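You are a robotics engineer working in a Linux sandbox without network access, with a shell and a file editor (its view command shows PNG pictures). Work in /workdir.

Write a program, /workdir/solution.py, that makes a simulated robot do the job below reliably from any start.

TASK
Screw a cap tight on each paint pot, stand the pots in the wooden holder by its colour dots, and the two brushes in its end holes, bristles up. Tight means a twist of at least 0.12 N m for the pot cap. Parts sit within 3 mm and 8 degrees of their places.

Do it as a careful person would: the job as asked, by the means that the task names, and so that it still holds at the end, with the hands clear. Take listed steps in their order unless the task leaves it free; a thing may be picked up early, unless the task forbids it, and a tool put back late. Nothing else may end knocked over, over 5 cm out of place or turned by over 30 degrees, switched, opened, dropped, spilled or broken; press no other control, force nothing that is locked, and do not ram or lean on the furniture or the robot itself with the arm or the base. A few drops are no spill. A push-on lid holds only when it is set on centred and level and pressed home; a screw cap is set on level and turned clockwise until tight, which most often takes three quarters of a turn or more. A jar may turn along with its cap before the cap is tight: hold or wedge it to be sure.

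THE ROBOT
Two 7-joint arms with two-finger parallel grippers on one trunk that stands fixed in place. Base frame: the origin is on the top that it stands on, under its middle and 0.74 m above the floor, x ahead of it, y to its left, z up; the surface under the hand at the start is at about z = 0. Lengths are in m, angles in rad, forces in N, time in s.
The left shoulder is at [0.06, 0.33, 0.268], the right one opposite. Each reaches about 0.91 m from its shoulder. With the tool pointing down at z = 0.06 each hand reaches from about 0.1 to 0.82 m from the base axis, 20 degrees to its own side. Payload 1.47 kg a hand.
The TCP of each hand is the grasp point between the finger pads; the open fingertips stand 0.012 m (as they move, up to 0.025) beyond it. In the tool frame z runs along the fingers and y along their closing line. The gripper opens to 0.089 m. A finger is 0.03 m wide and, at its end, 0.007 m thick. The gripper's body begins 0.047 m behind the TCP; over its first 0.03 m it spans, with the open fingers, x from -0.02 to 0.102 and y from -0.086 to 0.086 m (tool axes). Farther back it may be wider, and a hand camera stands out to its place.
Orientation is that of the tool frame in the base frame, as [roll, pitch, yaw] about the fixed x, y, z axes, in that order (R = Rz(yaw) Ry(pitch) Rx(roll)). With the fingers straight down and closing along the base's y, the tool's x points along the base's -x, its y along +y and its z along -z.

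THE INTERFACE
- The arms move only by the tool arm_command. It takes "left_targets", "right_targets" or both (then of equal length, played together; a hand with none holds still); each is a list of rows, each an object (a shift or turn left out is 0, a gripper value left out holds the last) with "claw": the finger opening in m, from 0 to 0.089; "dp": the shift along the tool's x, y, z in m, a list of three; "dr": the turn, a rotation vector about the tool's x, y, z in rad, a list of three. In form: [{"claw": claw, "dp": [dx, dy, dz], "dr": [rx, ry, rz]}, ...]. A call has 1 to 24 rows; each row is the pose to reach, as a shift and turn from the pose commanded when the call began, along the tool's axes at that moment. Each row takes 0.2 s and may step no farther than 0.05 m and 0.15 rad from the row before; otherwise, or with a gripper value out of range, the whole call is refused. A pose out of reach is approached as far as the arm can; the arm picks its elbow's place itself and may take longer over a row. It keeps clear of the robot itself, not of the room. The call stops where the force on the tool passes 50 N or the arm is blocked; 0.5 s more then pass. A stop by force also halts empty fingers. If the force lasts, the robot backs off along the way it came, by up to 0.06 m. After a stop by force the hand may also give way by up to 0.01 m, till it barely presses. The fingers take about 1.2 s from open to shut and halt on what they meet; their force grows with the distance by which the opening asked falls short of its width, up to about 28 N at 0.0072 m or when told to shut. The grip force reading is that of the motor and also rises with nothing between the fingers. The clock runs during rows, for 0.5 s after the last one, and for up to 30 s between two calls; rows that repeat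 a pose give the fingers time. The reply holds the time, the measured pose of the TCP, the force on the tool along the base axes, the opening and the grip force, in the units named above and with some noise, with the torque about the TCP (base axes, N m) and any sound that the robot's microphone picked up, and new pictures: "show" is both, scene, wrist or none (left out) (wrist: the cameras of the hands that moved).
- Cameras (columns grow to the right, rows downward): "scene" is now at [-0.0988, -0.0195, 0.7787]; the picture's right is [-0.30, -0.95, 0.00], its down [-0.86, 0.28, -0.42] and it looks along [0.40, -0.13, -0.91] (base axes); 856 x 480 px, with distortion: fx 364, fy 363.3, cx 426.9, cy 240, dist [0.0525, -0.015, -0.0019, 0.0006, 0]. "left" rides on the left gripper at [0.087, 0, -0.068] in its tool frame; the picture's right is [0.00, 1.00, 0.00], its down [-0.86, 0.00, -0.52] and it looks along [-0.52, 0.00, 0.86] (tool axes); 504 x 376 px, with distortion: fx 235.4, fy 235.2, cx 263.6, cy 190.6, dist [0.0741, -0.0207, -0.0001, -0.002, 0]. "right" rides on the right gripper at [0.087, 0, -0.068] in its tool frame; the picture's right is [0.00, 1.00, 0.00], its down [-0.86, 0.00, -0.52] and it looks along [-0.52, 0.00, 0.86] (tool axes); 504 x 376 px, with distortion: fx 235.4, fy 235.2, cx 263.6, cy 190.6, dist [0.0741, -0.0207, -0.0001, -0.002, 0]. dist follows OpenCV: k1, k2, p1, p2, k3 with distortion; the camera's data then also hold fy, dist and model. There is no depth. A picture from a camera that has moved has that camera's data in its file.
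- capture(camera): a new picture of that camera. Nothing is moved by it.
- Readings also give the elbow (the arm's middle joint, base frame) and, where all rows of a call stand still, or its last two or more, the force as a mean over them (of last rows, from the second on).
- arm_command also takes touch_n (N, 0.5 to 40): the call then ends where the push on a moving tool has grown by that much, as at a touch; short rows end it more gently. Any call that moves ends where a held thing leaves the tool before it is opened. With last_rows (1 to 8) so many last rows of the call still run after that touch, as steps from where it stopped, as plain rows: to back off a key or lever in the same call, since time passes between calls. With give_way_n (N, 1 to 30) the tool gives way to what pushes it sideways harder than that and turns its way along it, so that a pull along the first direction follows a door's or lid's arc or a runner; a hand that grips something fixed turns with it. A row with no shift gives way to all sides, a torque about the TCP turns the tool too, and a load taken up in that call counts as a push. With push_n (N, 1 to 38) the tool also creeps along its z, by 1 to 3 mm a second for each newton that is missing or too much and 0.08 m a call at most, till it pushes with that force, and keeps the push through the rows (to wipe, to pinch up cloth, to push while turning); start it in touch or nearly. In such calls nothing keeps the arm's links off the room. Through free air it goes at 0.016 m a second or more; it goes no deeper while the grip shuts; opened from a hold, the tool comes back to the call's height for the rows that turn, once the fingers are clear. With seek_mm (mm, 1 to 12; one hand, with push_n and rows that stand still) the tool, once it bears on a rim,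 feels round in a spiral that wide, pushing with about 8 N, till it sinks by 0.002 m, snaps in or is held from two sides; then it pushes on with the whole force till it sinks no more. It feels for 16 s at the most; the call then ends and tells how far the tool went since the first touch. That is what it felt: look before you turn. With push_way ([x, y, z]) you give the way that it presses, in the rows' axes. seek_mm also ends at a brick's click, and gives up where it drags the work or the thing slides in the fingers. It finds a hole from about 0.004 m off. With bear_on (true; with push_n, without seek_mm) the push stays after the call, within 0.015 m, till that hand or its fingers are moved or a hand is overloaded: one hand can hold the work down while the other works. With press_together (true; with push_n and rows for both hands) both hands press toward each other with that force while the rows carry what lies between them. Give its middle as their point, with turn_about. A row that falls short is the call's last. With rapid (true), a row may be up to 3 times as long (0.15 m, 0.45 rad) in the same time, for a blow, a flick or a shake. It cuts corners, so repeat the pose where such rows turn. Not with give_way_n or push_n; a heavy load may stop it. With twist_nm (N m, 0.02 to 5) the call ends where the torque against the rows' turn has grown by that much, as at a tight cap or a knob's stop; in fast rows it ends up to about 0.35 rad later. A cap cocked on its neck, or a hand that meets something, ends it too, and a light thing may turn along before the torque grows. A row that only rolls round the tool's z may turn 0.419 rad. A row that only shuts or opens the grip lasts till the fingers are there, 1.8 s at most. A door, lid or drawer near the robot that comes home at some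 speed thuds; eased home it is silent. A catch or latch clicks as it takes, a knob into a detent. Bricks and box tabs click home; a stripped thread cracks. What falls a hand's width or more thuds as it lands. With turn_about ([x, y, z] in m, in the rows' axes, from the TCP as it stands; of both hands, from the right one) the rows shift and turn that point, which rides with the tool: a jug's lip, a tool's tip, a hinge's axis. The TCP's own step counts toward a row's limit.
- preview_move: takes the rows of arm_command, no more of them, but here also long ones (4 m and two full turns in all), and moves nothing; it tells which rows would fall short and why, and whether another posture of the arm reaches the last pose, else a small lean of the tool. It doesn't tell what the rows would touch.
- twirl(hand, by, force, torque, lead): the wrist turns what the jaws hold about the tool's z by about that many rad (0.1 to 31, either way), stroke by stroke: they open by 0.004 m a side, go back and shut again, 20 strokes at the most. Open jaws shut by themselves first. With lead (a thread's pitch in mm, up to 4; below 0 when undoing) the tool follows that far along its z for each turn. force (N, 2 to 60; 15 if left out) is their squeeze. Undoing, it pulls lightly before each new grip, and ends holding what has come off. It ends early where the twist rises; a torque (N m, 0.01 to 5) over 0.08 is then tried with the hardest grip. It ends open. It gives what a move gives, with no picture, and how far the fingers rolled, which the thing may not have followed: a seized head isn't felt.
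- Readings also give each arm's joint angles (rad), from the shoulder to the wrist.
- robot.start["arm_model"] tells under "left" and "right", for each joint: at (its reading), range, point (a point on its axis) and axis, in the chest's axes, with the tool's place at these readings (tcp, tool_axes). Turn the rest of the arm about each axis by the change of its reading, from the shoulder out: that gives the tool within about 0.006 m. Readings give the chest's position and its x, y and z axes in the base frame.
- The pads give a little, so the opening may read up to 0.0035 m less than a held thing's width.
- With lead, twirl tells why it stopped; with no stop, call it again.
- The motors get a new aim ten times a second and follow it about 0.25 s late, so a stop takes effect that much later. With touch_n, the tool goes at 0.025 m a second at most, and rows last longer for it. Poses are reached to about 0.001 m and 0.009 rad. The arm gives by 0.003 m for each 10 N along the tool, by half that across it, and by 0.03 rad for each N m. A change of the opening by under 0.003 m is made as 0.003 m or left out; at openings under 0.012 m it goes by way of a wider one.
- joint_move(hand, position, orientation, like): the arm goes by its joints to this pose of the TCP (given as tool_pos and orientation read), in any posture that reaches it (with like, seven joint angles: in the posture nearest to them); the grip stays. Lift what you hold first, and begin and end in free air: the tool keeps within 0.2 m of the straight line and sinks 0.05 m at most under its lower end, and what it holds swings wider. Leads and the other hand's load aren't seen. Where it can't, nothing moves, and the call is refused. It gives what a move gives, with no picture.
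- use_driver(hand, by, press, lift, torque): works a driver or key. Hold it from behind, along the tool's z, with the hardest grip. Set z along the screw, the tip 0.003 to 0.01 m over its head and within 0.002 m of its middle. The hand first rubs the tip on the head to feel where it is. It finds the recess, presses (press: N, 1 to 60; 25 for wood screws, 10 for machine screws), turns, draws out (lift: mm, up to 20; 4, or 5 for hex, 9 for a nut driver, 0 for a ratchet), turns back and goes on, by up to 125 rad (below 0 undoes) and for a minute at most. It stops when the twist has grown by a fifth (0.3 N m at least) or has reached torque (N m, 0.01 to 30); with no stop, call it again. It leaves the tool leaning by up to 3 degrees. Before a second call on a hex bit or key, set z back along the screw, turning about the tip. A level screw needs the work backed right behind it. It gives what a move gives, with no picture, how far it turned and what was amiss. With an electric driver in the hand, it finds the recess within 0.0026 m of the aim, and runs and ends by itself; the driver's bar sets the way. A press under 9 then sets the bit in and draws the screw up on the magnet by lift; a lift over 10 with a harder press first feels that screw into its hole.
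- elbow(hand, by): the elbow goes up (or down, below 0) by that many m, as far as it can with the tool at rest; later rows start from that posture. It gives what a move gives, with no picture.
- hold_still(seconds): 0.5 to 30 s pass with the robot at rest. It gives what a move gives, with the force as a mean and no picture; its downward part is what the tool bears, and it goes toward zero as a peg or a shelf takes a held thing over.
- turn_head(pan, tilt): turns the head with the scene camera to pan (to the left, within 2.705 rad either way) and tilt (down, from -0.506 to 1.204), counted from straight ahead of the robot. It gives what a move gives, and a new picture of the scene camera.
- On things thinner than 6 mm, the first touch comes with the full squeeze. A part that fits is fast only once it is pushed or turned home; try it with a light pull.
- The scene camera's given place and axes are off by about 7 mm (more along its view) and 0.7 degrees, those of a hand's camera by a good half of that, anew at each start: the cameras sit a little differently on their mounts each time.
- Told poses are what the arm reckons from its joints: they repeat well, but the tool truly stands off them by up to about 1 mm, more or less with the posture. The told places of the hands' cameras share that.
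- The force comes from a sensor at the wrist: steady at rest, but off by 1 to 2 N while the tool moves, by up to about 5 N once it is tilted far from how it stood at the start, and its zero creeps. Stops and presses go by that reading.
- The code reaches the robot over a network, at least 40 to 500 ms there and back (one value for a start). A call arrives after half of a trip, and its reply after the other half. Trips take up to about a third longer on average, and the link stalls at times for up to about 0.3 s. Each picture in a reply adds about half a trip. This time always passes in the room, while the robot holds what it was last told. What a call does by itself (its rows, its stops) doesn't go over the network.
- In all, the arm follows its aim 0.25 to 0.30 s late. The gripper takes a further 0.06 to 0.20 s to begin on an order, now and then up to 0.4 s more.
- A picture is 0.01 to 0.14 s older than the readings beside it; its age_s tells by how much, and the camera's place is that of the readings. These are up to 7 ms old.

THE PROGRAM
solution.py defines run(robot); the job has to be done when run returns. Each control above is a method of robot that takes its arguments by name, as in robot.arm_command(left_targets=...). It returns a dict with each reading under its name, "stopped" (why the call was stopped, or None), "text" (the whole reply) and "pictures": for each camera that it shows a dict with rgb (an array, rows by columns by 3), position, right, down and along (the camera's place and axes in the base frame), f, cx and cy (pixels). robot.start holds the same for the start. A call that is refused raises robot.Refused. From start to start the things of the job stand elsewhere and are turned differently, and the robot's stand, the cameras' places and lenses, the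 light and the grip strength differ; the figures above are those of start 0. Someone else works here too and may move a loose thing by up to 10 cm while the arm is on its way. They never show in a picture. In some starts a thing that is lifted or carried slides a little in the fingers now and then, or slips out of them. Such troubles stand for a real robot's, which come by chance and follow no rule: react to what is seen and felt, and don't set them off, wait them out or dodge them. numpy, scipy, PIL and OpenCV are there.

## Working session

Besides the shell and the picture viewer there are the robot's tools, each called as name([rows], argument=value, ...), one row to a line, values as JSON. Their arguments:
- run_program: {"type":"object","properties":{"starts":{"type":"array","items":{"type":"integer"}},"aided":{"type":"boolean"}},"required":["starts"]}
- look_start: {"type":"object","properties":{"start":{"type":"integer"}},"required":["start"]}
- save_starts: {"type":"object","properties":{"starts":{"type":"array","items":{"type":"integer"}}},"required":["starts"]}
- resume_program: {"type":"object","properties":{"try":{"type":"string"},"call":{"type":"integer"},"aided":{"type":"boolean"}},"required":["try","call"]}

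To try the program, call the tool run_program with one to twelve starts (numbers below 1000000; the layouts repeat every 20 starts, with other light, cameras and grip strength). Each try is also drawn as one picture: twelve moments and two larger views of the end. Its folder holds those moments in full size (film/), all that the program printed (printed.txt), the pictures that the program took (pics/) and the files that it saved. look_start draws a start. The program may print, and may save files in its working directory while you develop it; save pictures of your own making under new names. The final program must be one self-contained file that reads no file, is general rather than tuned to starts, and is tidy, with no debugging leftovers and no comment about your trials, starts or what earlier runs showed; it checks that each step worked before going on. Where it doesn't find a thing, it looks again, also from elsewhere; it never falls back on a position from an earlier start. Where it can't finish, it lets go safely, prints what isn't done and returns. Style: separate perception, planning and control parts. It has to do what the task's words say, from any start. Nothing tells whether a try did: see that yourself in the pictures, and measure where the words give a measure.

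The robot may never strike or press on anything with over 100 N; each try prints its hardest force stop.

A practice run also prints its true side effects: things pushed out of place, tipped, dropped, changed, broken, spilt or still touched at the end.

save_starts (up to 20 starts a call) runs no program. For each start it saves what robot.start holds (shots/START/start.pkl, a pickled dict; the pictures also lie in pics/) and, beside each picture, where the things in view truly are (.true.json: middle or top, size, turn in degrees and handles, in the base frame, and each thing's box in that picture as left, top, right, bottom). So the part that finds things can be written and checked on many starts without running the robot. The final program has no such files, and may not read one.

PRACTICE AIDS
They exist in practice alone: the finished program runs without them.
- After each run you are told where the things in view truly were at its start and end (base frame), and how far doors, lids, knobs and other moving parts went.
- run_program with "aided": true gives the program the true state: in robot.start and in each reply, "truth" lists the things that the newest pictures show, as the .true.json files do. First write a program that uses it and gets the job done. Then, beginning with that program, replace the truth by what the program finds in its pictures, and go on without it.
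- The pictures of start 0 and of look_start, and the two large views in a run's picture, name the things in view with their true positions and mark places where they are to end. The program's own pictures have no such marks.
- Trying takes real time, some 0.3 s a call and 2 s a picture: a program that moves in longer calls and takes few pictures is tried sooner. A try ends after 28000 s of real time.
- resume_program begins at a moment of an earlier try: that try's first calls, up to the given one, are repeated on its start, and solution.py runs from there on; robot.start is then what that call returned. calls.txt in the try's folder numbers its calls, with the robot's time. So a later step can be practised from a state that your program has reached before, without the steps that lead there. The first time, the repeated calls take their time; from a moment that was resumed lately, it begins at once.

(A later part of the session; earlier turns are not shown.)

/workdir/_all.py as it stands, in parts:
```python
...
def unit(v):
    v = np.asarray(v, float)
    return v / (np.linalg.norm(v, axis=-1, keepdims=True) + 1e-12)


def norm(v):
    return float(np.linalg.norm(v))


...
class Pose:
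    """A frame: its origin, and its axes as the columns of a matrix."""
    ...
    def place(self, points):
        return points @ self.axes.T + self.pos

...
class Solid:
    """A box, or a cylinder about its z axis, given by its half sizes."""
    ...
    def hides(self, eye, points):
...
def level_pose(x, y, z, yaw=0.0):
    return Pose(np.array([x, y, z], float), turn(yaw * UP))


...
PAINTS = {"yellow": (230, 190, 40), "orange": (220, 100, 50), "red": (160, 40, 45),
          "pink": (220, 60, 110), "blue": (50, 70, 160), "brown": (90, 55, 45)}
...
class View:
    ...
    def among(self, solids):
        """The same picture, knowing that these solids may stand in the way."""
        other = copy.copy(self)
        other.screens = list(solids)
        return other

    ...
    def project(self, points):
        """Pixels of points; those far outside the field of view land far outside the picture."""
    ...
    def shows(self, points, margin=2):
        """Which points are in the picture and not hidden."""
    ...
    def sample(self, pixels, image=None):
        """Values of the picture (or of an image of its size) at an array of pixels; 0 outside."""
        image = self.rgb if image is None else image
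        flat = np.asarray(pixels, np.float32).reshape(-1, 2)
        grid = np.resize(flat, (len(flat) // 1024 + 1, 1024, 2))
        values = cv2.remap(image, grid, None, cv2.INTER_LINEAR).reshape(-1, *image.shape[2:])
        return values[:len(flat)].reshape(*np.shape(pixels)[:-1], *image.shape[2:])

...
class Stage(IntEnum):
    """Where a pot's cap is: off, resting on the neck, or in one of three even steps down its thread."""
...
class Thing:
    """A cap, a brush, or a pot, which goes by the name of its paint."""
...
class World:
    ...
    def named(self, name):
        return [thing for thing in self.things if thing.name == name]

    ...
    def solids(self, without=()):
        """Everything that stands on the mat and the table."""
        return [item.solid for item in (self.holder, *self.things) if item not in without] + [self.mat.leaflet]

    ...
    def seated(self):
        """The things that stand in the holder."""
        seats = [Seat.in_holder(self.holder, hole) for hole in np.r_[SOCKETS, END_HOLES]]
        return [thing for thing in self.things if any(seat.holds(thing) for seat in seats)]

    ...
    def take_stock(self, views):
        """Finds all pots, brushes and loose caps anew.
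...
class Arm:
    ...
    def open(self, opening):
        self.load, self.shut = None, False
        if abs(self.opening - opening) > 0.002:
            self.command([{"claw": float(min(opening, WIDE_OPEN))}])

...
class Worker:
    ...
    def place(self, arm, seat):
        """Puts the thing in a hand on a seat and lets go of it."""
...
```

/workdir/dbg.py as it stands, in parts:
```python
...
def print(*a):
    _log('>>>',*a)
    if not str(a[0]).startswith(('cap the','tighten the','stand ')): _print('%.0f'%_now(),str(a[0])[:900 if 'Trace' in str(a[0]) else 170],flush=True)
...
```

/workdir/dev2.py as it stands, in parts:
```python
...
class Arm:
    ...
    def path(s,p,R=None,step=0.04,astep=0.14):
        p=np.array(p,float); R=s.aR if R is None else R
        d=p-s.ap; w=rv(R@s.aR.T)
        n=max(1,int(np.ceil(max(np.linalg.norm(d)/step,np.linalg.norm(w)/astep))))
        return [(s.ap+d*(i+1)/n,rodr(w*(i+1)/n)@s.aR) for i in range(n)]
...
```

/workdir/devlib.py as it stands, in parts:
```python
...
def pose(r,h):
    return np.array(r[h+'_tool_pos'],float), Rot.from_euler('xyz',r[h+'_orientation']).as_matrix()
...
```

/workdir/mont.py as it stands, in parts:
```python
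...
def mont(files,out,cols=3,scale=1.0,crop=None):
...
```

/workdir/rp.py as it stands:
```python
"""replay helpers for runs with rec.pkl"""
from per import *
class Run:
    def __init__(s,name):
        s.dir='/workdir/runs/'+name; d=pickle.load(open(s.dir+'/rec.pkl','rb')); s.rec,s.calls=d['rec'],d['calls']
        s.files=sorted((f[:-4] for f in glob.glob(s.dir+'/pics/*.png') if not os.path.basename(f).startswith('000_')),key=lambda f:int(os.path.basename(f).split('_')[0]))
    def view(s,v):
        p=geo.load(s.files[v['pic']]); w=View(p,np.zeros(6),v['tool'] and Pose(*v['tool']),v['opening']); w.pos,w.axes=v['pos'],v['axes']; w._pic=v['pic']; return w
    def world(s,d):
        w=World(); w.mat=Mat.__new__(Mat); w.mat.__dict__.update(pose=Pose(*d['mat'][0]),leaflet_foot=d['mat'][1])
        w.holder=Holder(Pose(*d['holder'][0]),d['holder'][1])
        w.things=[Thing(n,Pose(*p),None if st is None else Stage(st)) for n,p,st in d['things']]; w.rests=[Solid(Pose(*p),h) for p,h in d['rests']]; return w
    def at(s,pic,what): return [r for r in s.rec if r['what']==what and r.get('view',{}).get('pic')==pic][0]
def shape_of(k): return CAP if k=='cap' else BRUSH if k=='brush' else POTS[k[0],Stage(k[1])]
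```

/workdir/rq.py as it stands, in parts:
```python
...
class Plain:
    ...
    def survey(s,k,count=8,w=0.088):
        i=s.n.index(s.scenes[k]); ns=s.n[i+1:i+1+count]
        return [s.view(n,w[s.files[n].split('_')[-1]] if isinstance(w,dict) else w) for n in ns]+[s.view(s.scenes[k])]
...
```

View /workdir/m.png

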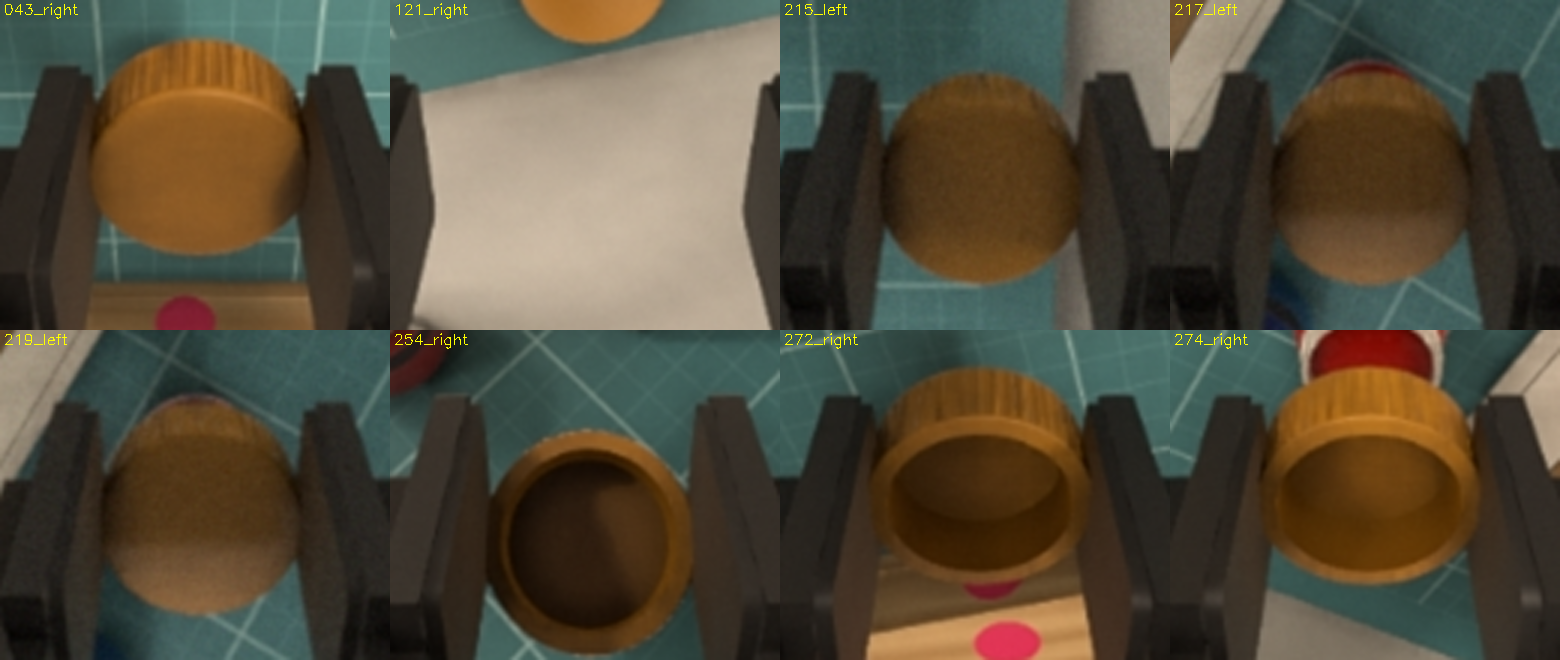

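```bash
cd /workdir && grep -h -B1 -A1 SLID runs/0{18,22,25}*/log.txt | grep -A1 SLID | cut -c1-170 | grep -v '^--' | head -80
```

```text
 183.7 #98  SLID [ 2.9  0.3 -0.4] 1 deg
 183.7 #98  check_load: p19 grip [ 2.2  0.4 31.9] z [ -1.1  -0.4 -57.3] yellow pot4 [421.5 -66.4  72.7] t1 err [-1.5 -0.4  0.5] tilt 0 capz 18
 236.2 #127    SLID [ 3.   0.3 -1.8] 2 deg
 236.2 #127    check_load: p23 grip [13.5  0.3 20. ] z [-30.4   0.3 -48.6] cap [142.3 104.1  55.6] t30 err [0.3 0.1 1.6] tilt 28
 357.2 #199  SLID [-2.2 -0.4  0.5] 1 deg
 357.2 #199  check_load: p33 grip [-1.6 -0.4 35.1] z [  0.4  -0.  -57.3] orange pot4 [391.4 133.5  71.2] t0 err [ 1.5  0.5 -0. ] tilt 0 capz 18
 662.0 #379    SLID [-1.9  0.3  1. ] 2 deg
 662.0 #379    check_load: p59 grip [-11.7  -0.2  22.9] z [ 30.3   0.  -48.6] cap [213.   -5.6  37.4] t2 err [ 0.  -0.6 -0.6] tilt 2
 687.5 #393  SLID [ 1.   0.3 -2. ] 0 deg
 687.5 #393  check_load: p61 grip [ 0.4  0.3 18.3] z [  0.5   0.  -57.3] cap [209.7  -6.2  57.6] t0 err [-1.3 -0.2 -0.4] tilt 0
 820.7 #473  SLID [ 2.6  0.4 -0.6] 2 deg
 820.7 #473  check_load: p72 grip [ 2.8  0.4 19.3] z [ -1.5   0.  -57.3] cap [151.3  44.7  56.6] t2 err [-0.7 -0.3  0.6] tilt 0
1079.3 #631  SLID [-2.5 -0.4  0.5] 0 deg
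1079.3 #631  check_load: p102 grip [-2.8 -0.4 32.6] z [ -0.2   0.2 -57.3] brown pot4 [407.9  77.1  71.6] t0 err [-0.1  0.1 -0.6] tilt 0 capz 17
1152.5 #679  SLID [2.3 0.4 0.2] 1 deg
1152.5 #679  check_load: p115 grip [ 9.4  0.5 14.7] z [ 51.7   0.1 -24.7] brush [ 306.4 -259.3   64.1] t90 err [-1.6 -0.3 -0.9] tilt 90
 352.9 #186    SLID [ 2.1  0.  -3. ] 1 deg
 352.9 #186    check_load: p31 grip [13.3 -0.7 18.7] z [-29.8   0.1 -49. ] cap [214.4 -54.9  41.2] t1 err [0.4 1.1 1.2] tilt 0
 647.1 #369  SLID [ 2.2 -0.7  0.2] 1 deg
 647.1 #369  check_load: p63 grip [ 1.7 -0.7 32.1] z [ -1.2   0.2 -57.3] pink pot4 [405.3 -98.6  72.5] t1 err [ 0.3 -1.6  0.3] tilt 0 capz 18
 899.5 #520  SLID [-1.3  1.2 -1.2] 1 deg
 899.5 #520  check_load: p83 grip [-0.5  1.2 30.8] z [  1.   -0.1 -57.3] brown pot4 [388.4  -9.2  73.8] t1 err [0.4 1.8 1.6] tilt 0 capz 19
  81.9 #37    SLID [ 1.7  0.5 -1.7] 0 deg
  81.9 #37    check_load: p10 grip [13.2  0.5 19.2] z [-36.8   0.2 -43.9] cap [ 137.9 -210.2   53.7] t21 err [-0.1  0.8  0.7] tilt 21
 169.6 #76    SLID [ 1.   0.5 -1.9] 0 deg
 169.6 #76    check_load: p23 grip [12.8  0.5 19.8] z [-37.2   0.1 -43.6] cap [ 136.3 -209.7   52.5] t20 err [0.3 0.3 0.5] tilt 20
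 570.0 #277  SLID [-1.6  1.1  0.7] 1 deg
 570.0 #277  check_load: p56 grip [ 6.   1.1 22. ] z [-15.7   0.  -55.1] cap [ 203.7 -220.9   55.4] t1 err [-0.3  0.1 -0.6] tilt 0
 573.0 #279  SLID [ 1.3  0.3 -1.7] 1 deg
 573.0 #279  check_load: p57 grip [ 7.4  1.3 20.3] z [-15.    0.1 -55.3] cap [ 408.5 -294.2   82. ] t1 err [-0.5  0.8  0. ] tilt 2
 948.6 #494  SLID [ 1.7  1.2 -1. ] 3 deg
 948.6 #494  check_load: p86 grip [ 1.3  1.2 19.4] z [ -2.7   0.  -57.2] cap [434.5 105.2  56.5] t3 err [-0.5  0.2  0.5] tilt 0
1104.8 #591  SLID [-1.8 -0.6  0.9] 0 deg
1104.8 #591  check_load: p102 grip [-2.3 -0.6 33.7] z [ -0.3   0.  -57.3] orange pot4 [384.3  48.6  71.1] t0 err [ 0.3 -0.4 -0.1] tilt 0 capz 18
1129.3 #606  SLID [-2.1 -0.1  1.5] 1 deg
1129.3 #606  check_load: p106 grip [-1.9 -0.  33. ] z [  0.7  -0.2 -57.3] red pot4 [ 411.1 -304.5   72.1] t2 err [ 0.1 -0.5 -0.1] tilt 0 capz 18
 356.5 #185    SLID [ 1.7 -0.6 -1.1] 1 deg
 356.5 #185    check_load: p30 grip [12.7 -0.6 20.4] z [-37.4   0.2 -43.4] cap [ 201.4 -274.1   52.8] t25 err [ 0.4 -1.1 -0.2] tilt 24
 474.6 #234    SLID [ 1.5 -0.1 -2.5] 1 deg
 474.6 #234    check_load: p44 grip [13.3 -0.8 19.5] z [-29.8   0.1 -49. ] cap [262.8 -64.8  41.6] t1 err [-0.2  1.2  0.6] tilt 1
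 779.7 #403    SLID [ 1.5 -0.7 -1.4] 1 deg
 779.7 #403    check_load: p67 grip [11.9 -0.7 19.9] z [-29.2   0.1 -49.3] cap [192.2 -41.6  54.4] t29 err [ 0.2 -0.6  0.4] tilt 28
 901.7 #473  SLID [-2.4  0.6 -1.8] 1 deg
 901.7 #473  check_load: p77 grip [-1.3  0.6 31.3] z [  0.7   0.  -57.3] blue pot4 [ 434.5 -156.2   73.3] t1 err [-0.5 -0.2  2.1] tilt 0 capz 19
1242.7 #677  SLID [-2.   0.6  0.6] 1 deg
1242.7 #677  check_load: p115 grip [-1.7  0.6 33.3] z [  0.6   0.  -57.3] brown pot4 [453.5  25.1  71.6] t1 err [ 0.5  0.1 -0.6] tilt 0 capz 18
 157.9 #71  SLID [-1.7 -0.   1.5] 2 deg
 157.9 #71  check_load: p22 grip [-1.8 -0.4 21.4] z [  2.   -0.1 -57.3] cap [ 483.  -172.8   62.5] t2 err [ 1.  -0.8 -1.5] tilt 0
 745.8 #423    SLID [ 2.3  0.1 -3.4] 1 deg
 745.8 #423    check_load: p75 grip [13.2  0.9 17. ] z [-36.2   0.1 -44.4] cap [234.8  79.5  39.8] t1 err [-0.2  1.5  1.8] tilt 1
1004.4 #585  SLID [-2.1 -0.6  0.6] 1 deg
1004.4 #585  check_load: p97 grip [-1.5 -0.4 33.1] z [ -1.1  -0.3 -57.3] yellow pot4 [ 481.9 -177.2   71.3] t1 err [-1.1 -0.2  0.1] tilt 0 capz 18
1316.9 #793  SLID [-2.1 -0.5  0.8] 1 deg
1316.9 #793  check_load: p156 grip [-2.  -0.5 33.6] z [ -1.1  -0.  -57.3] red pot4 [ 361.8 -103.8   77.1] t1 err [-1.2 -0.8 -1.1] tilt 0 capz 17
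 677.6 #301  SLID [ 1.8  0.5 -2.8] 2 deg
 677.6 #301  check_load: p53 grip [ 1.4  0.5 17.7] z [ -1.8   0.  -57.3] cap [204.1  10.2  58. ] t2 err [0.1 0.2 1. ] tilt 0
1400.8 #656  SLID [ 2.2  0.3 -0.1] 0 deg
1400.8 #656  check_load: p114 grip [ 7.7  0.4 14.9] z [ 51.8   0.5 -24.5] brush [ 305.8 -259.4   64. ] t90 err [-2.2  0.6  0. ] tilt 90
 172.3 #96  SLID [ 1.9  0.5 -0.4] 1 deg
 172.3 #96  check_load: p19 grip [ 1.   0.5 31.8] z [ -1.2  -0.1 -57.3] yellow pot4 [431.3 -52.9  72.4] t1 err [-0.7  0.1  0.2] tilt 0 capz 18
 478.6 #256  SLID [-1.9 -0.3  1.4] 1 deg
 478.6 #256  check_load: p39 grip [-2.2  0.5 34. ] z [  1.8  -0.3 -57.3] red pot4 [ 432.7 -198.4   54.6] t1 err [-1.3 -0.4 -0.6] tilt 0 capz 18
 961.8 #518  SLID [-1.7 -0.1 -1.4] 1 deg
 961.8 #518  check_load: p82 grip [-1.6 -0.1 31.1] z [  1.    0.1 -57.3] brown pot4 [447.3 136.5  74.3] t1 err [0.4 0.5 2.1] tilt 0 capz 19
1005.8 #540  SLID [-2.   0.1  0.9] 0 deg
1005.8 #540  check_load: p84 grip [-3.6  0.  31.9] z [  0.6   0.3 -57.3] brown pot4 [446.4 136.4  54.6] t1 err [0.4 1.4 0.4] tilt 1 capz 18
1050.8 #570  SLID [-2.6 -0.4  0.4] 0 deg
1050.8 #570  check_load: p90 grip [-2.5 -0.3 32.5] z [  0.2  -0.4 -57.3] orange pot4 [421.1 235.6  72.3] t0 err [0.1 0.6 0.1] tilt 0 capz 18
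1143.0 #628  SLID [-2.5 -0.4  0.3] 1 deg
1143.0 #628  check_load: p104 grip [-2.5 -0.4 32.3] z [ -0.8   0.1 -57.3] pink pot4 [437.1  59.   71.6] t1 err [ 1.1  1.  -0.6] tilt 0 capz 18
1201.1 #664  SLID [-2.7 -0.3  0.2] 0 deg
1201.1 #664  check_load: p112 grip [-2.9 -0.3 31.9] z [ -0.2  -0.1 -57.3] brown pot4 [444.1 134.5  72.1] t0 err [ 0.1  0.5 -0.1] tilt 0 capz 18
 197.6 #108  SLID [1.6 0.  1.4] 1 deg
 197.6 #108  check_load: p20 grip [ 1.1  0.  33.1] z [ -1.2   0.  -57.3] yellow pot4 [449.4 -63.2  71.2] t1 err [-1.6  0.8 -1. ] tilt 0 capz 18
 321.8 #168  SLID [-1.4  0.2  1.8] 4 deg
 321.8 #168  check_load: p35 grip [-1.8  0.  21.6] z [  1.5  -0.3 -57.3] cap [482.3 132.7  78.9] t4 err [ 0.3 -0.3 -1.1] tilt 2
 455.1 #250  SLID [ 3.2 -0.2 -1.4] 3 deg
 455.1 #250  check_load: p45 grip [11.2 -0.2 20. ] z [-17.7   0.  -54.5] cap [ 249.4 -192.    57.2] t3 err [-0.6  1.   1.2] tilt 0
 593.0 #340    SLID [ 2.  -0.1 -0.5] 1 deg
 593.0 #340    check_load: p58 grip [12.7 -0.1 21.8] z [-29.3   0.2 -49.2] cap [191.8  51.9  53.7] t29 err [-1.2 -0.1 -0.3] tilt 28
```

run_program(starts=[215], aided=true)

```text
start 215: the program ran to its end; ended at 889 s after 489 calls; force stops 0; side effects: none; picture: runs/028_start215/film.png
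truly, at the start (base frame, m): paint pot middle [0.459, -0.059, 0.031], turned -90.0 degrees; paint pot middle [0.47, 0.147, 0.031], turned -141.0 degrees; paint pot middle [0.488, -0.197, 0.031], turned -164.0 degrees; paint pot middle [0.459, 0.009, 0.031], turned -80.0 degrees; paint pot middle [0.486, -0.133, 0.031], turned 122.0 degrees; paint pot middle [0.459, 0.078, 0.031], turned -74.0 degrees; chubby brush middle [0.358, 0.21, 0.025], turned -90.0 degrees; chubby brush middle [0.358, -0.26, 0.025], turned -90.0 degrees; pot cap middle [0.227, 0.179, 0.016], turned 131.0 degrees; pot cap middle [0.193, 0.097, 0.014], turned 89.0 degrees; pot cap middle [0.286, 0.046, 0.016], turned -51.0 degrees; pot cap middle [0.231, -0.044, 0.016], turned -177.0 degrees; pot cap middle [0.188, -0.105, 0.013], turned -59.0 degrees; pot cap middle [0.219, -0.234, 0.016], turned 76.0 degrees; paints leaflet middle [0.621, -0.025, 0.142], turned -90.0 degrees; paint holder middle [0.357, -0.025, 0.021], turned -90.0 degrees
truly, at the end (base frame, m): paint pot middle [0.463, -0.057, 0.031], turned -60.0 degrees; paint pot middle [0.466, 0.15, 0.031], turned -127.0 degrees; paint pot middle [0.49, -0.197, 0.031], turned -163.0 degrees; paint pot middle [0.481, -0.017, 0.031], turned -96.0 degrees; paint pot middle [0.486, -0.133, 0.031], turned 122.0 degrees; paint pot middle [0.459, 0.078, 0.031], turned -74.0 degrees; chubby brush middle [0.358, 0.21, 0.025], turned -90.0 degrees; chubby brush middle [0.358, -0.26, 0.025], turned -90.0 degrees; pot cap middle [0.466, 0.15, 0.049], turned -86.0 degrees; pot cap middle [0.193, 0.097, 0.014], turned 89.0 degrees; pot cap middle [0.481, -0.017, 0.049], turned 7.0 degrees; pot cap middle [0.463, -0.057, 0.049], turned 3.0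 degrees; pot cap middle [0.19, -0.105, 0.013], turned -46.0 degrees; pot cap middle [0.489, -0.195, 0.052], turned 105.0 degrees; blue tape gun middle [0.313, 0.677, 0.029], turned 5.0 degrees
337 setback while trying to tighten the red pot: the red pot is not where it was
394 setback while trying to tighten the red pot: the red pot is not where it was
452 setback while trying to tighten the red pot: the red pot is not where it was
505 setback while trying to tighten the red pot: the red pot is not where it was
565 setback while trying to tighten the red pot: the red pot is not where it was
620 setback while trying to tighten the red pot: the red pot is not where it was
871 setback while trying to cap the blue pot: there is no way to set down the cap
889 not done: tighten the red pot; cap the blue pot; tighten the blue pot; cap the brown pot; tighten the brown pot; stand the yellow pot in the holder; stand the orange pot
```

```bash
cd /workdir && awk '$1>285 && $1<400' runs/028_start215/log.txt | cut -c1-210 | grep -v 'travel' | head -70; echo ......; awk '$1>845' runs/028_start215/log.txt | cut -c1-210 | head -40
```

```text
 286.9 #168  check_load: p28 grip [ 1.8  0.3 32.8] z [  0.8   0.3 -57.3] orange pot4 [465.3 150.9  55.9] t0 err [-0.7 -0.1 -0.3] tilt 0 capz 18
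 289.4 #169  lower: True off [-0.1 -0.3 -0.5]
 291.9 #171  >>> cap the red pot
 304.1 #176  track: p29 cap [ 218.  -233.8   15.5] t0 err [-1.   0.2 -0.5] tilt 0
 311.7 #180  track: p30 cap [ 217.7 -234.    15.5] t0 err [-1.3  0.  -0.5] tilt 0
 317.8 #183  clasp: left 0.0345 tool [ 217.8 -235.7   37.8]
 319.0 #185  SLID [ 3.   0.2 -0.4] 19 deg
 319.0 #185  check_load: p31 grip [-4.3  0.2 20.8] z [ 32.    0.3 -47.5] cap [ 217.1 -224.6   56.4] t19 err [-0.9 -1.6  0.4] tilt 0
 321.9 #187  check_load: p32 grip [-4.3  0.2 20.8] z [ 32.    0.3 -47.5] cap [ 485.9 -195.9   80.8] t0 err [-1.1 -1.9  0.8] tilt 19
 321.9 #187  track: p32 red pot0 [ 487.2 -197.6   31. ] t0 err [-0.8 -0.6 -0. ] tilt 0
 323.6 #189  check_load: p33 grip [-4.3  0.2 20.8] z [ 32.    0.3 -47.5] cap [ 487.4 -196.5   62.8] t0 err [-0.6 -1.5  0.8] tilt 19
 323.6 #189  track: p33 red pot0 [ 489.  -197.5   31. ] t0 err [ 1.  -0.5 -0. ] tilt 0
 326.0 #190  lower: True off [0.4 0.2 0.7]
 328.4 #192  >>> tighten the red pot
 328.4 #192  run_down 
 337.2 #198  >>> setback while trying to tighten the red pot: the red pot is not where it was
 337.2 #198  recover 
 337.2 #198    withdraw 
 337.2 #198    withdraw 
 344.2 #201  survey 
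 367.3 #219    take_stock: holder [356.8 -24.4  33. ] 0.1
 367.3 #219  >>> tighten the red pot
 367.3 #219  run_down 
 393.9 #222  >>> setback while trying to tighten the red pot: the red pot is not where it was
 393.9 #222  recover 
 393.9 #222    withdraw 
 393.9 #222    withdraw 
......
         yellow pot0 [459.2 -58.5  31. ] t0 err [ 0.2  0.5 -0. ] tilt 0
         orange pot0 [470.2 148.1  31. ] t0 err [ 0.2  1.1 -0. ] tilt 0
         red pot0 [ 487.5 -196.6   30.9] t0 err [-0.5  0.4 -0.1] tilt 0
         pink pot0 [458.5   9.8  31. ] t0 err [-0.5  0.8 -0. ] tilt 0
         blue pot0 [ 486.2 -132.3   31. ] t0 err [ 0.2  0.7 -0. ] tilt 0
         brown pot0 [458.5  78.   31. ] t0 err [-0.5  0.  -0. ] tilt 0
         brush [ 357.5 -259.4   24.7] t90 err [-0.5  0.6 -0.3] tilt 90
         brush [356.6 210.7  25.3] t90 err [-1.4  0.7  0.3] tilt 90
         cap [231.  -43.2  15.5] t0 err [-0.   0.8 -0.5] tilt 0
         cap [ 188.6 -104.5   12.5] t22 err [ 0.6  0.5 -0.5] tilt 22
         cap [ 219.5 -233.2   15.5] t0 err [ 0.5  0.8 -0.5] tilt 0
         cap [226.1 179.9  15.5] t0 err [-0.9  0.9 -0.5] tilt 0
         cap [285.2  46.6  15.5] t0 err [-0.8  0.6 -0.5] tilt 0
         cap [192.9  97.9  14.6] t31 err [-0.1  0.9  0.6] tilt 31
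         yellow pot4 [462.5 -55.9  32.2] t0 err [-0.5  1.1 -0. ] tilt 0 capz 18
         orange pot4 [465.7 151.   32.2] t0 err [-0.3  1.  -0. ] tilt 0 capz 18
         red pot4 [ 490.5 -196.7   32.2] t0 err [ 0.5  0.3 -0. ] tilt 0 capz 21
         pink pot0 [490.1 -22.3  31. ] t0 err [-0.9  0.7 -0. ] tilt 0
         blue pot0 [ 486.1 -132.3   31. ] t0 err [ 0.1  0.7 -0. ] tilt 0
         brown pot0 [458.6  78.2  31. ] t0 err [-0.4  0.2 -0. ] tilt 0
         brush [ 357.1 -259.4   24.7] t90 err [-0.9  0.6 -0.3] tilt 90
         brush [356.4 211.1  24.7] t90 err [-1.6  1.1 -0.3] tilt 90
         cap [ 188.5 -104.5   12.5] t22 err [ 0.5  0.5 -0.5] tilt 22
         cap [285.4  46.7  15.5] t0 err [-0.6  0.7 -0.5] tilt 0
         cap [193.   97.9  14.6] t31 err [-0.   0.9  0.6] tilt 31
         yellow pot4 [462.7 -55.8  32.2] t0 err [-0.3  1.2 -0. ] tilt 0 capz 18
         orange pot4 [465.7 151.   32.2] t0 err [-0.3  1.  -0. ] tilt 0 capz 18
         red pot4 [ 490.6 -196.6   32.2] t0 err [ 0.6  0.4 -0. ] tilt 0 capz 21
         pink pot0 [490.3 -22.1  31. ] t0 err [-0.7  0.9 -0. ] tilt 0
         blue pot0 [ 486.3 -132.3   31. ] t0 err [ 0.3  0.7 -0. ] tilt 0
         brown pot0 [458.6  78.2  31. ] t0 err [-0.4  0.2 -0. ] tilt 0
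         brush [356.3 210.9  24.7] t90 err [-1.7  0.9 -0.3] tilt 90
         brush [ 358.  -262.9   21. ] t89 err [-0.  -2.9 -4. ] tilt 90
         cap [ 188.6 -104.5   12.4] t23 err [ 0.6  0.5 -0.6] tilt 22
         cap [285.3  46.8  15.5] t0 err [-0.7  0.8 -0.5] tilt 0
         cap [193.2  98.   14.9] t31 err [0.2 1.  0.9] tilt 31
         yellow pot4 [462.5 -55.9  32.2] t0 err [-0.5  1.1 -0. ] tilt 0 capz 18
         orange pot4 [465.5 150.7  32.2] t0 err [-0.5  0.7 -0. ] tilt 0 capz 18
         red pot1 [ 490.  -196.5   34.1] t0 err [ 0.   0.5 -0. ] tilt 0 capz 21
         pink pot0 [490.3 -22.3  31. ] t0 err [-0.7  0.7 -0. ] tilt 0
```

```bash
cd /workdir && grep -n 'cap the blue' runs/028_start215/log.txt | head -3; grep -A22 '>>> cap the blue pot' runs/028_start215/log.txt | cut -c1-220 | head -30; grep -h -A1 SLID runs/0{17,18,22,25}*/log.txt | awk '/SLID/{d=$(NF-1); l=$0; getline; if(d>=5) print l "\n" $0}' | cut -c1-170; cat t_plan.py | head -50
```

```text
342: 849.7 #465  >>> cap the blue pot
350: 870.7 #476  >>> setback while trying to cap the blue pot: there is no way to set down the cap
361: 888.7 #489  >>> not done: tighten the red pot; cap the blue pot; tighten the blue pot; cap the brown pot; tighten the brown pot; stand the yellow pot in the holder; stand the orange pot in the holder; stand the red pot in the holder; stand the pink pot in the holder; stand the blue pot in the holder; stand the brown pot in the holder; stand a brush in the first end hole; stand a brush in the second end hole
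 849.7 #465  >>> cap the blue pot
 849.7 #465  set_aside 
 849.7 #465    travel r [ 340.1 -484.1  250. ] az0 tilt0 c0.00 o88 q[-0.5 -0.5  0.   2.5  0.   1.2 -0.5]
 856.2 #467    travel l [ 177.6 -104.1   33.1] az179 tilt8 c1.44 o52 q[ 1.3  0.3  0.   2.3 -0.3  0.5 -1.6]
 861.2 #471    track: p108 cap [ 188.9 -105.3   11.4] t31 err [ 0.9 -0.3 -1.6] tilt 22
 869.3 #474    clasp: left 0.0340 tool [ 177.  -105.2   31.8]
 870.7 #476    SLID [ 3.4  0.3 -1.5] 11 deg
 870.7 #476    check_load: p109 grip [-8.2  0.3 19. ] z [ 37.5  -0.1 -43.3] cap [ 185.2 -104.1   52.7] t42 err [-2.8 -0.1  0.7] tilt 22
 870.7 #476  >>> setback while trying to cap the blue pot: there is no way to set down the cap
 870.7 #476  recover 
 870.7 #476    withdraw 
 870.7 #476    unload 
 870.7 #476      travel l [ 183.9 -104.1   33.5] az-167 tilt13 c0.92 o46 q[ 1.3  0.3  0.   2.4  0.5  0.4 -2.1]
 872.4 #478      check_load: p110 grip [-8.2  0.3 19. ] z [ 37.5  -0.1 -43.3] cap [ 189.2 -105.    36.3] t31 err [-1.8  0.   1.3] tilt 13
 875.4 #480      lower: False off [ 0.2 -0.3  5.4]
 875.4 #481      check_load: p111 grip [-8.2  0.3 19. ] z [ 37.5  -0.1 -43.3] cap [ 189.2 -105.5   16.5] t31 err [-2.8 -0.5  0.5] tilt 14
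 877.3 #483      lower: False off [ 0.1 -0.   5.5]
 878.4 #484    withdraw 
 884.9 #487      travel l [339.9 435.9 250. ] az0 tilt0 c0.00 o88 q[-0.4 -0.6  0.   2.5 -0.   1.2 -0.4]
 888.7 #489  >>> not done: tighten the red pot; cap the blue pot; tighten the blue pot; cap the brown pot; tighten the brown pot; stand the yellow pot in the holder; stand the orange pot in the holder; stand the red pot 
 888.7 #489  cpu 184.4
 387.1 #239  SLID [0.1 0.  0.6] 34 deg
 387.1 #239  check_load: p47 grip [-6.3  0.9 21.8] z [ 41.3   0.1 -39.7] cap [ 458.5 -228.5   62.7] t34 err [-0.5  0.5  0.7] tilt 2
  84.2 #40  SLID [-0.  -0.1 -1.3] 5 deg
  84.2 #40  check_load: p11 grip [-8.4 -0.8 19.4] z [ 10.6  -0.2 -56.3] cap [ 377.5 -118.5   83.3] t5 err [ 0.5 -1.5  1.3] tilt 1
from per import *
class FA:
    def __init__(s,q,tool): s.joints=q; s.tool=tool; s.opening=0.05; s.load=None
    hang=Arm.hang
def setup(n):
    st=pickle.load(open(f'shots/{n}/start.pkl','rb')); T=TRUTH[n]
    b=[x for x in T if 'brush' in x['name']]; H=np.mean([x['centre'] for x in b],0)-[0.001,0,0]
    w=World(); w.mat=Mat(level_pose(H[0]+0.105,H[1],MAT_TOP),0.064); w.holder=Holder(level_pose(H[0],H[1],HOLDER_TOP),list(PAINTS))
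    pots=sorted([x for x in T if x['name']=='paint pot'],key=lambda x:-x['centre'][1])
    for p,x in zip(['orange','brown','pink','yellow','blue','red'],pots): w.things.append(Thing(p,level_pose(*x['centre']),Stage.OPEN))
    for x in T:
        if 'cap' in x['name']:
            t=math.radians(x['tilt']); c=np.array(x['centre'])
            if t>0:
                e=H[0]-0.16; d=(0.009/math.sin(t)); c=np.array([e,c[1],0.009])+(0.017-d)*np.array([math.cos(t),0,math.sin(t)])+0.0065*np.array([-math.sin(t),0,math.cos(t)])
            else: c[2]=0.0065+0.009*(c[2]>0.01)
            w.things.append(Thing('cap',Pose.along(c,np.array([-math.sin(t),0,math.cos(t)]))))
        if 'brush' in x['name']:
            w.things.append(Thing('brush',Pose.along(np.array([*x['centre'][:2],0.0246]),X)))
            w.rests+=[Solid(level_pose(x['centre'][0]-0.071+a,x['centre'][1],0.013),(0.004,0.014,0.013)) for a in (0.012,0.095)]
    arms={s:FA(np.zeros(7),None) for s in OUTWARD}; P=Planner(st,w,arms)
    for s in arms: arms[s].joints=P.parks[s].joints; arms[s].tool=P.parks[s].tool
    return w,P,arms
def desc(r):
    return f"{r.side[0]} az{math.degrees(azimuth_of(r.tool.axes[:,0])):.0f} tilt{180-math.degrees(r.tool.tilt):.0f} c{r.cost:.2f} o{r.opening*1e3:.0f}"
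def goto(P,arms,r,rise,low):
    a=arms[r.side]; g=drawn_back(r.tool,r.tool.pos[2]+rise) if not a.load else r.tool.shifted(rise*UP)
    try: q,bj=P.route(r,g); h='J'*bj+'h%.2f'%P.chains[r.side].poses(q)[-1].pos[2]+'V'*(len(q)-2)
    except Setback:
        h='NOPATH'; from t_dbg import who; ch=P.chains[r.side]; on=np.r_[hand_spheres(a.opening),load_spheres(a.load.thing.shape,a.load.grip)] if a.load else hand_spheres(a.opening)
        s,e=ch.solve([drawn_back(a.tool,0.14),drawn_back(g,0.14)],[a.joints,r.joints])[0]
        for q in np.linspace(s,e,7): print('NO      ',q,ch.forward(q[None])[0][0]*1e3,who(P,r.side,q,on,arms[OTHER[r.side]].joints))
    a.joints=P.chains[r.side].solve([g],[r.joints])[0][0]; a.tool=g; return h
def home(P,arms):
    for s in arms: arms[s].joints=P.parks[s].joints; arms[s].tool=P.parks[s].tool; arms[s].load=None
def xfer(w,P,arms,th,seat,relay=True):
    home(P,arms); t=time.time(); pre=f"  {th} {th.pose.pos[:2]*1e3} t{math.degrees(th.pose.tilt):.0f}"
    try: r=P.transfer(th,seat)
    except Setback:
        print(pre,'NO DIRECT'); fs=P.relay(th)
        if not relay or th.name=='brush': return
        xfer(w,P,arms,th,fs,False); return xfer(w,P,arms,th,seat,False)
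    h1=goto(P,arms,r,0.06,0.17); arms[r.side].tool=drawn_back(r.tool,r.tool.pos[2]+0.04) if th.name=='cap' else r.tool.shifted(0.04*UP); grip=r.tool.inverse()@th.pose; w.things.remove(th); a=arms[r.side]; a.load=Load(th,grip,r); a.opening=th.shape.width
    pl,_=P.delivery(r.side,seat); h2=goto(P,arms,pl,seat.depth+0.022,0.17*(th.name=='brush'))
    th.pose=seat.pose_for(th.shape); w.things.append(th)
    print(pre,desc(r),h1,'g',grip.pos*1e3,'->',desc(pl),h2,pl.joints if th.name=='brush' else '','%.1fs'%(time.time()-t))
if __name__=='__main__':
  np.set_printoptions(precision=1)
  for n in map(int,sys.argv[1:]):
    w,P,arms=setup(n); print('layout',n)
```

```bash
cd /workdir && python3 - <<'EOF'
from rp import *
R=Run('028_start215')
T=[r for r in R.rec if r['what']=='track']
ims=[]
for r in T:
    if r['view']['pic'] in range(34,120) and r['world']['things'][r['item']][0]=='red':
        v=R.view(r['view']); p=r['world']['things'][r['item']][1][0]; c=v.project(p).astype(int); print(r['view']['pic'],r['n'],[ (x['name'],x['centre'],x['tilt']) for x in r['truth'] if norm(np.subtract(x['centre'],p))<0.03])
        im=cv2.imread(R.files[r['view']['pic']]+'.png'); ims.append(im[max(0,c[1]-55):c[1]+55,max(0,c[0]-55):c[0]+55])
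r=[r for r in R.rec if r['what']=='take_stock'][1]
for x in r['views']:
    v=R.view(x); p=np.array([.49,-.197,.035]); c=v.project(p).astype(int)
    if v.shows(p[None])[0]:
        im=cv2.imread(R.files[x['pic']]+'.png'); ims.append(im[max(0,c[1]-55):c[1]+55,max(0,c[0]-55):c[0]+55])
mont(ims,'m.png',5,2.6)
EOF
```

```text
34 198 [('paint pot', [0.49, -0.197, 0.031], 0), ('pot cap', [0.489, -0.195, 0.052], 19)]
44 222 [('paint pot', [0.49, -0.197, 0.031], 0), ('pot cap', [0.489, -0.195, 0.052], 19)]
54 248 [('paint pot', [0.49, -0.197, 0.031], 0), ('pot cap', [0.489, -0.195, 0.052], 19)]
64 271 [('paint pot', [0.49, -0.197, 0.031], 0), ('pot cap', [0.489, -0.195, 0.052], 19)]
74 296 [('paint pot', [0.49, -0.197, 0.031], 0), ('pot cap', [0.489, -0.195, 0.052], 19)]
84 320 [('paint pot', [0.49, -0.197, 0.031], 0), ('pot cap', [0.489, -0.195, 0.052], 19)]
```

View /workdir/m.png

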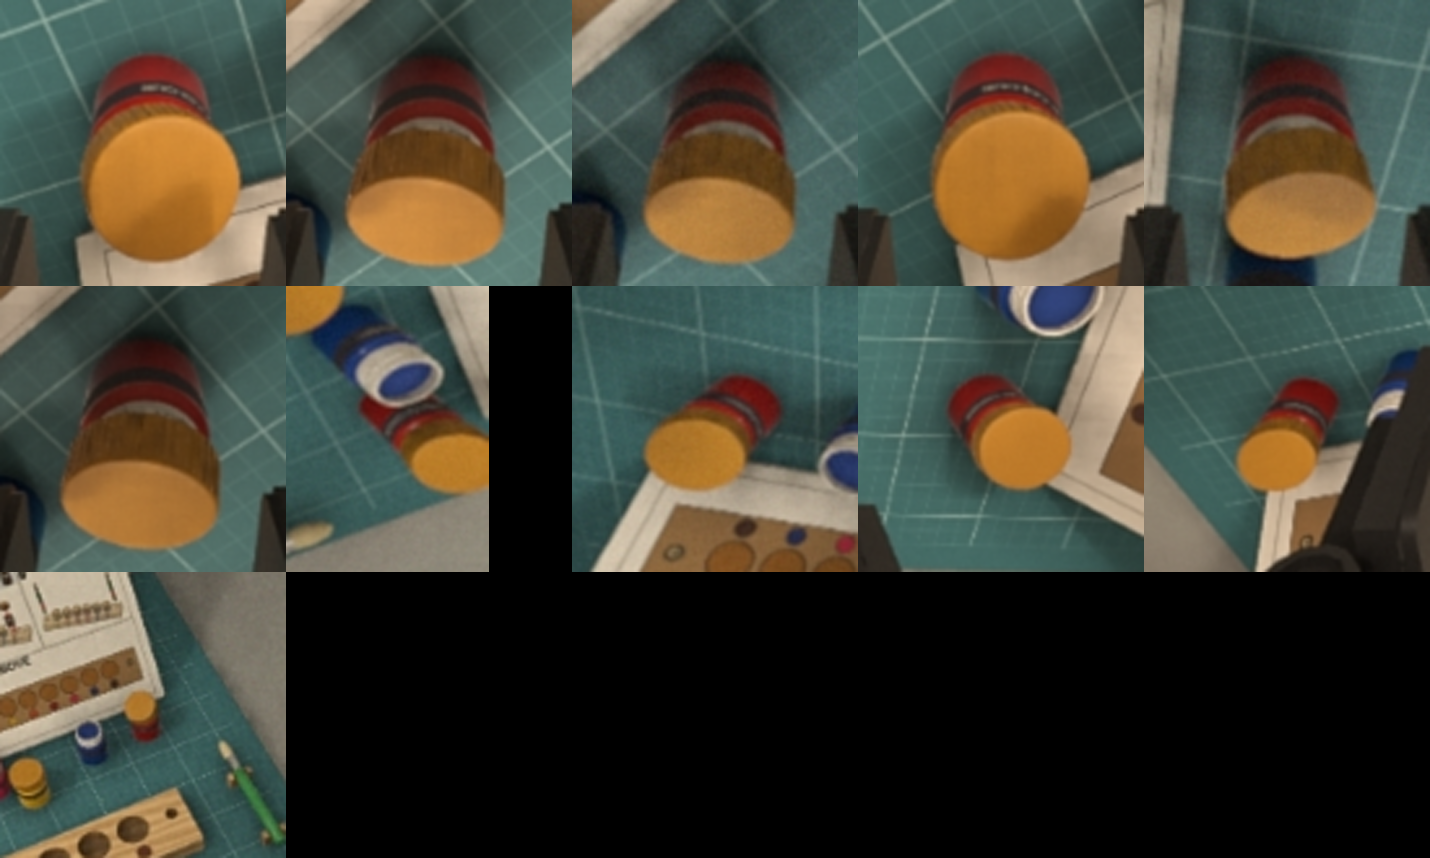

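```bash
cd /workdir && grep -A1 SLID runs/0{17,18,22,25}*/log.txt | python3 -c "
import sys,re,numpy as np
L=sys.stdin.read().split('\n')
for i,l in enumerate(L):
    m=re.search(r'SLID \[(.*?)\] (\d+) deg',l)
    if m and np.linalg.norm([float(x) for x in m.group(1).split()])>4.2: print(l[5:75]); print('     ',L[i+1].split('check_load')[-1][:150])
"; cat t_rp.py; cat t_all.py; ls runs | tr '\n' ' '
```

```text
022_start55/log.txt:1008.9 #601  SLID [-0.8 -0.5 12.2] 0 deg
      : p97 grip [-1.5 -0.4 44.7] z [ -0.2  -0.2 -57.3] orange pot4 [467.4 147.   60.5] t0 err [-0.6 -0.  -0.7] tilt 0 capz 17
025_start116/log.txt:1271.0 #717  SLID [ 0.5  0.8 -4.1] 0 deg
      : p138 grip [6.1 0.8 9.6] z [ 51.8   0.1 -24.5] brush [ 316.1 -171.1  126.2] t2 err [-0.9  1.9  0.2] tilt 3
025_start118/log.txt: 297.5 #171  SLID [-0.6 -0.3  9.7] 1 deg
      : p30 grip [-1.4 -0.3 42.6] z [  0.7  -0.1 -57.3] orange pot4 [428.9 103.9  62.7] t1 err [-0.1 -1.1 -0.5] tilt 1 capz 18
"""python3 t_rp.py track|grip [shift mm] runs... : replays the close looks"""
from rp import *
from multiprocessing import Pool
what=sys.argv[1]; PERT=float(sys.argv[2]); names=sys.argv[3:]
def truth_of(name,shape,pose,truth):
    key={'cap':'cap','brush':'brush'}.get(name,'paint pot'); c=pose.pos
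    if name in PAINTS: c=pose.pos+(0.02195-shape.length/2)*pose.z
    T=[x for x in truth if key in x['name']]
    if not T: return None
    x=min(T,key=lambda x:norm(np.array(x['centre'])-c))
    C=[y for y in truth if 'cap' in y['name'] and norm(np.subtract(y['centre'],x['centre']))<0.03]
    return (c-x['centre'])*1e3,x.get('tilt'),(1e3*norm(np.subtract(C[0]['centre'],x['centre'])) if C and name in PAINTS else 0)
def old_stage(st,name): return st if st!=2 or not name.startswith('017') else (1 if what=='track' else 4)
def one(name):
    R=Run(name); out=[]; last=None; rng=np.random.default_rng(1)
    for r in R.rec:
        if r['what']=='track' and r['item'] is not None and not r['screens']: last=None
        if r['what']!=what or r.get('item',0) is None: continue
        if (name=='017_start9' and 47<r['view']['pic']<55) or (name,r['view']['pic']) in (('017_start9',97),('017_start9',98),('017_start22',79),('017_start22',80),('017_start22',81)): continue
        v=R.view(r['view']); t0=time.process_time()
        if what=='track':
            r['world']['things']=[(n,p,old_stage(s,name)) for n,p,s in r['world']['things']]
            w=R.world(r['world']); t=w.things[r['item']]; t.pose=t.pose.shifted(PERT*1e-3*heading(rng.uniform(0,6.28)))
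            try: w.track(v,t,[Solid(Pose(*p),h,True) for p,h in r['screens']]); ok=True
            except Setback as e: ok=False
            e=truth_of(t.name,t.shape,t.pose,r['truth']); out.append((name,v._pic,t.name,t.stage and int(t.stage),ok,np.degrees(t.pose.tilt),e,time.process_time()-t0))
        else:
            k=r['shape']; k=k if isinstance(k,str) else (k[0],old_stage(k[1],name)); sh=shape_of(k); g0=Pose(*r['grip']); a=rng.uniform(0,6.28)
            g1=g0.shifted(PERT*1e-3*np.array([np.cos(a),0,np.sin(a)])) if PERT>=0 else g0.turned(np.radians(PERT)*np.sign(np.cos(a))*Y,g0.pos+sh.held.mean()*g0.z)
            meas=r.get('measured',last is not None and last[0]==k and last[1]); g=grip_in_view(v,sh,g1,meas); last=(k,True); P=v.tool@g; nm=k if isinstance(k,str) else k[0]
            e=truth_of(nm,sh,P,r['truth']); nm2=nm; out.append((name,v._pic,nm,None,norm(g.pos-g0.pos)<0.002 and angle_between(g.z,g0.z)<0.05,np.degrees(P.tilt),e,time.process_time()-t0))
    return out
if __name__=='__main__':
    with Pool(2) as p: res=sum(p.map(one,names),[])
    bad=0
    for n,p,nm,st,ok,tilt,e,dt in res:
        if e is None: continue
        if not ok or norm(e[0][:2])>2.2 or abs(e[0][2])>2 or abs(tilt-e[1])>3.5:
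            bad+=1
            if bad<=int(os.environ.get('N',30)): print(n,p,nm,st,'' if ok else 'FAIL/CHANGED','t%.0f'%tilt,e[0],'true tilt',e[1],'capz %.0f'%e[2])
    for kind in ('cap','brush','pot'):
        E=np.array([r[6][0] for r in res if r[6] and (r[2]==kind or (kind=='pot' and r[2] in PAINTS))])
        if len(E): print(kind,len(E),'rms',np.sqrt((E**2).mean(0)))
    print('bad',bad,'of',len(res),'time %.2f'%np.mean([r[7] for r in res]))
    if what=='track': print(sorted(Counter((r[3],round(r[6][2])) for r in res if r[3] and r[6]).items()))
    else: print('changed',Counter(r[2] if r[2] not in PAINTS else 'pot' for r in res if not r[4]))
"""replays all surveys of the given runs; prints what differs from the truth"""
from rp import *
from multiprocessing import Pool
def one(job):
    name,k=job; R=Run(name); r=[r for r in R.rec if r['what']=='take_stock'][k]
    w=R.world(r['world']); V=[R.view(v) for v in r['views']]; t0=time.process_time(); w.take_stock(V); dt=time.process_time()-t0
    out=[]
    caps=[q[2]['truth'] for q in R.calls[max(0,r['n']-40):r['n']] if q[2].get('truth')][-len(V):]
    full=[T for T in caps if sum('paint pot' in x['name'] for x in T)==6]
    for t in w.things:
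        key={'cap':'cap','brush':'brush'}.get(t.name,'paint pot'); c=t.pose.pos+((0.02195-t.shape.length/2)*t.pose.z if t.stage is not None else 0)
        T=[x for q in caps for x in q if key in x['name']]
        if t.name in PAINTS and full: T=[[x for x in full[-1] if key in x['name']][list(PAINTS).index(t.name)]]
        x=min(T,key=lambda x:norm(c-x['centre']))
        if norm(c-x['centre'])>0.0035 or abs(np.degrees(t.pose.tilt)-x['tilt'])>6: out.append('%s %s %s t%.0f err %s %s'%(t,t.stage,t.pose.pos*1e3,np.degrees(t.pose.tilt),(c-x['centre'])*1e3,x['tilt']))
    return name,k,len(V),dt,w.missing(),out
if __name__=='__main__':
    jobs=[(n,k) for n in sys.argv[1:] for k in range(sum(r['what']=='take_stock' for r in Run(n).rec))]
    with Pool(2) as p: res=p.map(one,jobs,1)
    for n,k,nv,dt,miss,out in res:
        if miss or out: print(n,k,nv,'MISSING' if miss else '',out)
    print(len(res),'surveys, mean %.1f s'%np.mean([r[3] for r in res]))
002_start1 003_start0 004_start9 005_start9 006_start9 007_start9 008_start9 009_start9 010_start0 010_start2 011_start0 011_start12 011_start7 011_start8 012_start21 012_start22 012_start23 012_start24 012_start25 012_start26 012_start29 012_start30 012_start33 012_start37 012_start38 012_start39 013_start0 013_start22 013_start37 013_start9 014_start0 015_start0 016_start0 017_start0 017_start22 017_start37 017_start9 018_start17 018_start19 018_start40 018_start7 019_start7 020_start7 021_start7 022_start27 022_start31 022_start32 022_start43 022_start44 022_start48 022_start50 022_start55 023_start0 024_start0 025_start101 025_start105 025_start106 025_start113 025_start114 025_start116 025_start118 025_start122 026_start5 027_start203 027_start204 027_start210 027_start215 028_start215 
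```

```bash
cd /workdir && cat > t_body.py <<'EOF'
from rp import *
from rq import Plain
from multiprocessing import Pool
def body(w,V,t):
    sh=t.shape; p,n=sh.skin[t.name]; P,N=t.pose.place(p),n@t.pose.axes.T
    C,A=[],[]
    for v in V:
        v=v.among(w.solids([t])); d=v.pos-P
        cos=np.sum(unit(N)*unit(d),1)
        a=np.linalg.norm(N,axis=1)*cos.clip(0)*v.shows(P)*(v.focal[0]/np.linalg.norm(d,axis=1))**2
        if t.stage:
            cap=Solid(Pose(t.pose.pos+(sh.length/2-0.0065)*t.pose.z,t.pose.axes),(0.018,0.018,0.0075),True); a=a*~cap.hides(v.pos,P)
        C.append(np.c_[v.sample(v.project(P)),a,cos,np.tile(p[:,2]+sh.length/2,1)])
    return np.concatenate(C)
def one(name):
    out=[]
    if name=='027_start210':
        R=Plain(name); w=R.world; V=R.survey(1,8,0.046); w.take_stock(V)
        t=w.named('brown')[0]; t.name='orange'; w.things.append(Thing('brown',level_pose(.4378,.100,.03095),Stage.OPEN))
        return [(name,1,t.name,int(t.stage),False,body(w,V,t)) for t in w.things if t.name in PAINTS]
    R=Run(name); S=[r for r in R.rec if r['what']=='take_stock']
    for k,r in enumerate(S):
        w=R.world(r['world']); V=[R.view(v) for v in r['views']]; w.take_stock(V)
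        for t in w.things:
            if t.name in PAINTS: out.append((name,k,t.name,int(t.stage),t in w.seated(),body(w,V,t)))
    return out
if __name__=='__main__':
    names=[os.path.basename(d) for d in sorted(glob.glob('runs/02[258]_*')+glob.glob('runs/018_*'))]+['027_start210']
    with Pool(2) as p: res=sum(p.map(one,names,1),[])
    pickle.dump(res,open('body.pkl','wb')); print(len(res))
EOF
time python3 t_body.py
```

```text
Still running in the background as job /tmp/bash_jobs.1000/a57ed32751b3 (pid 9749).
```

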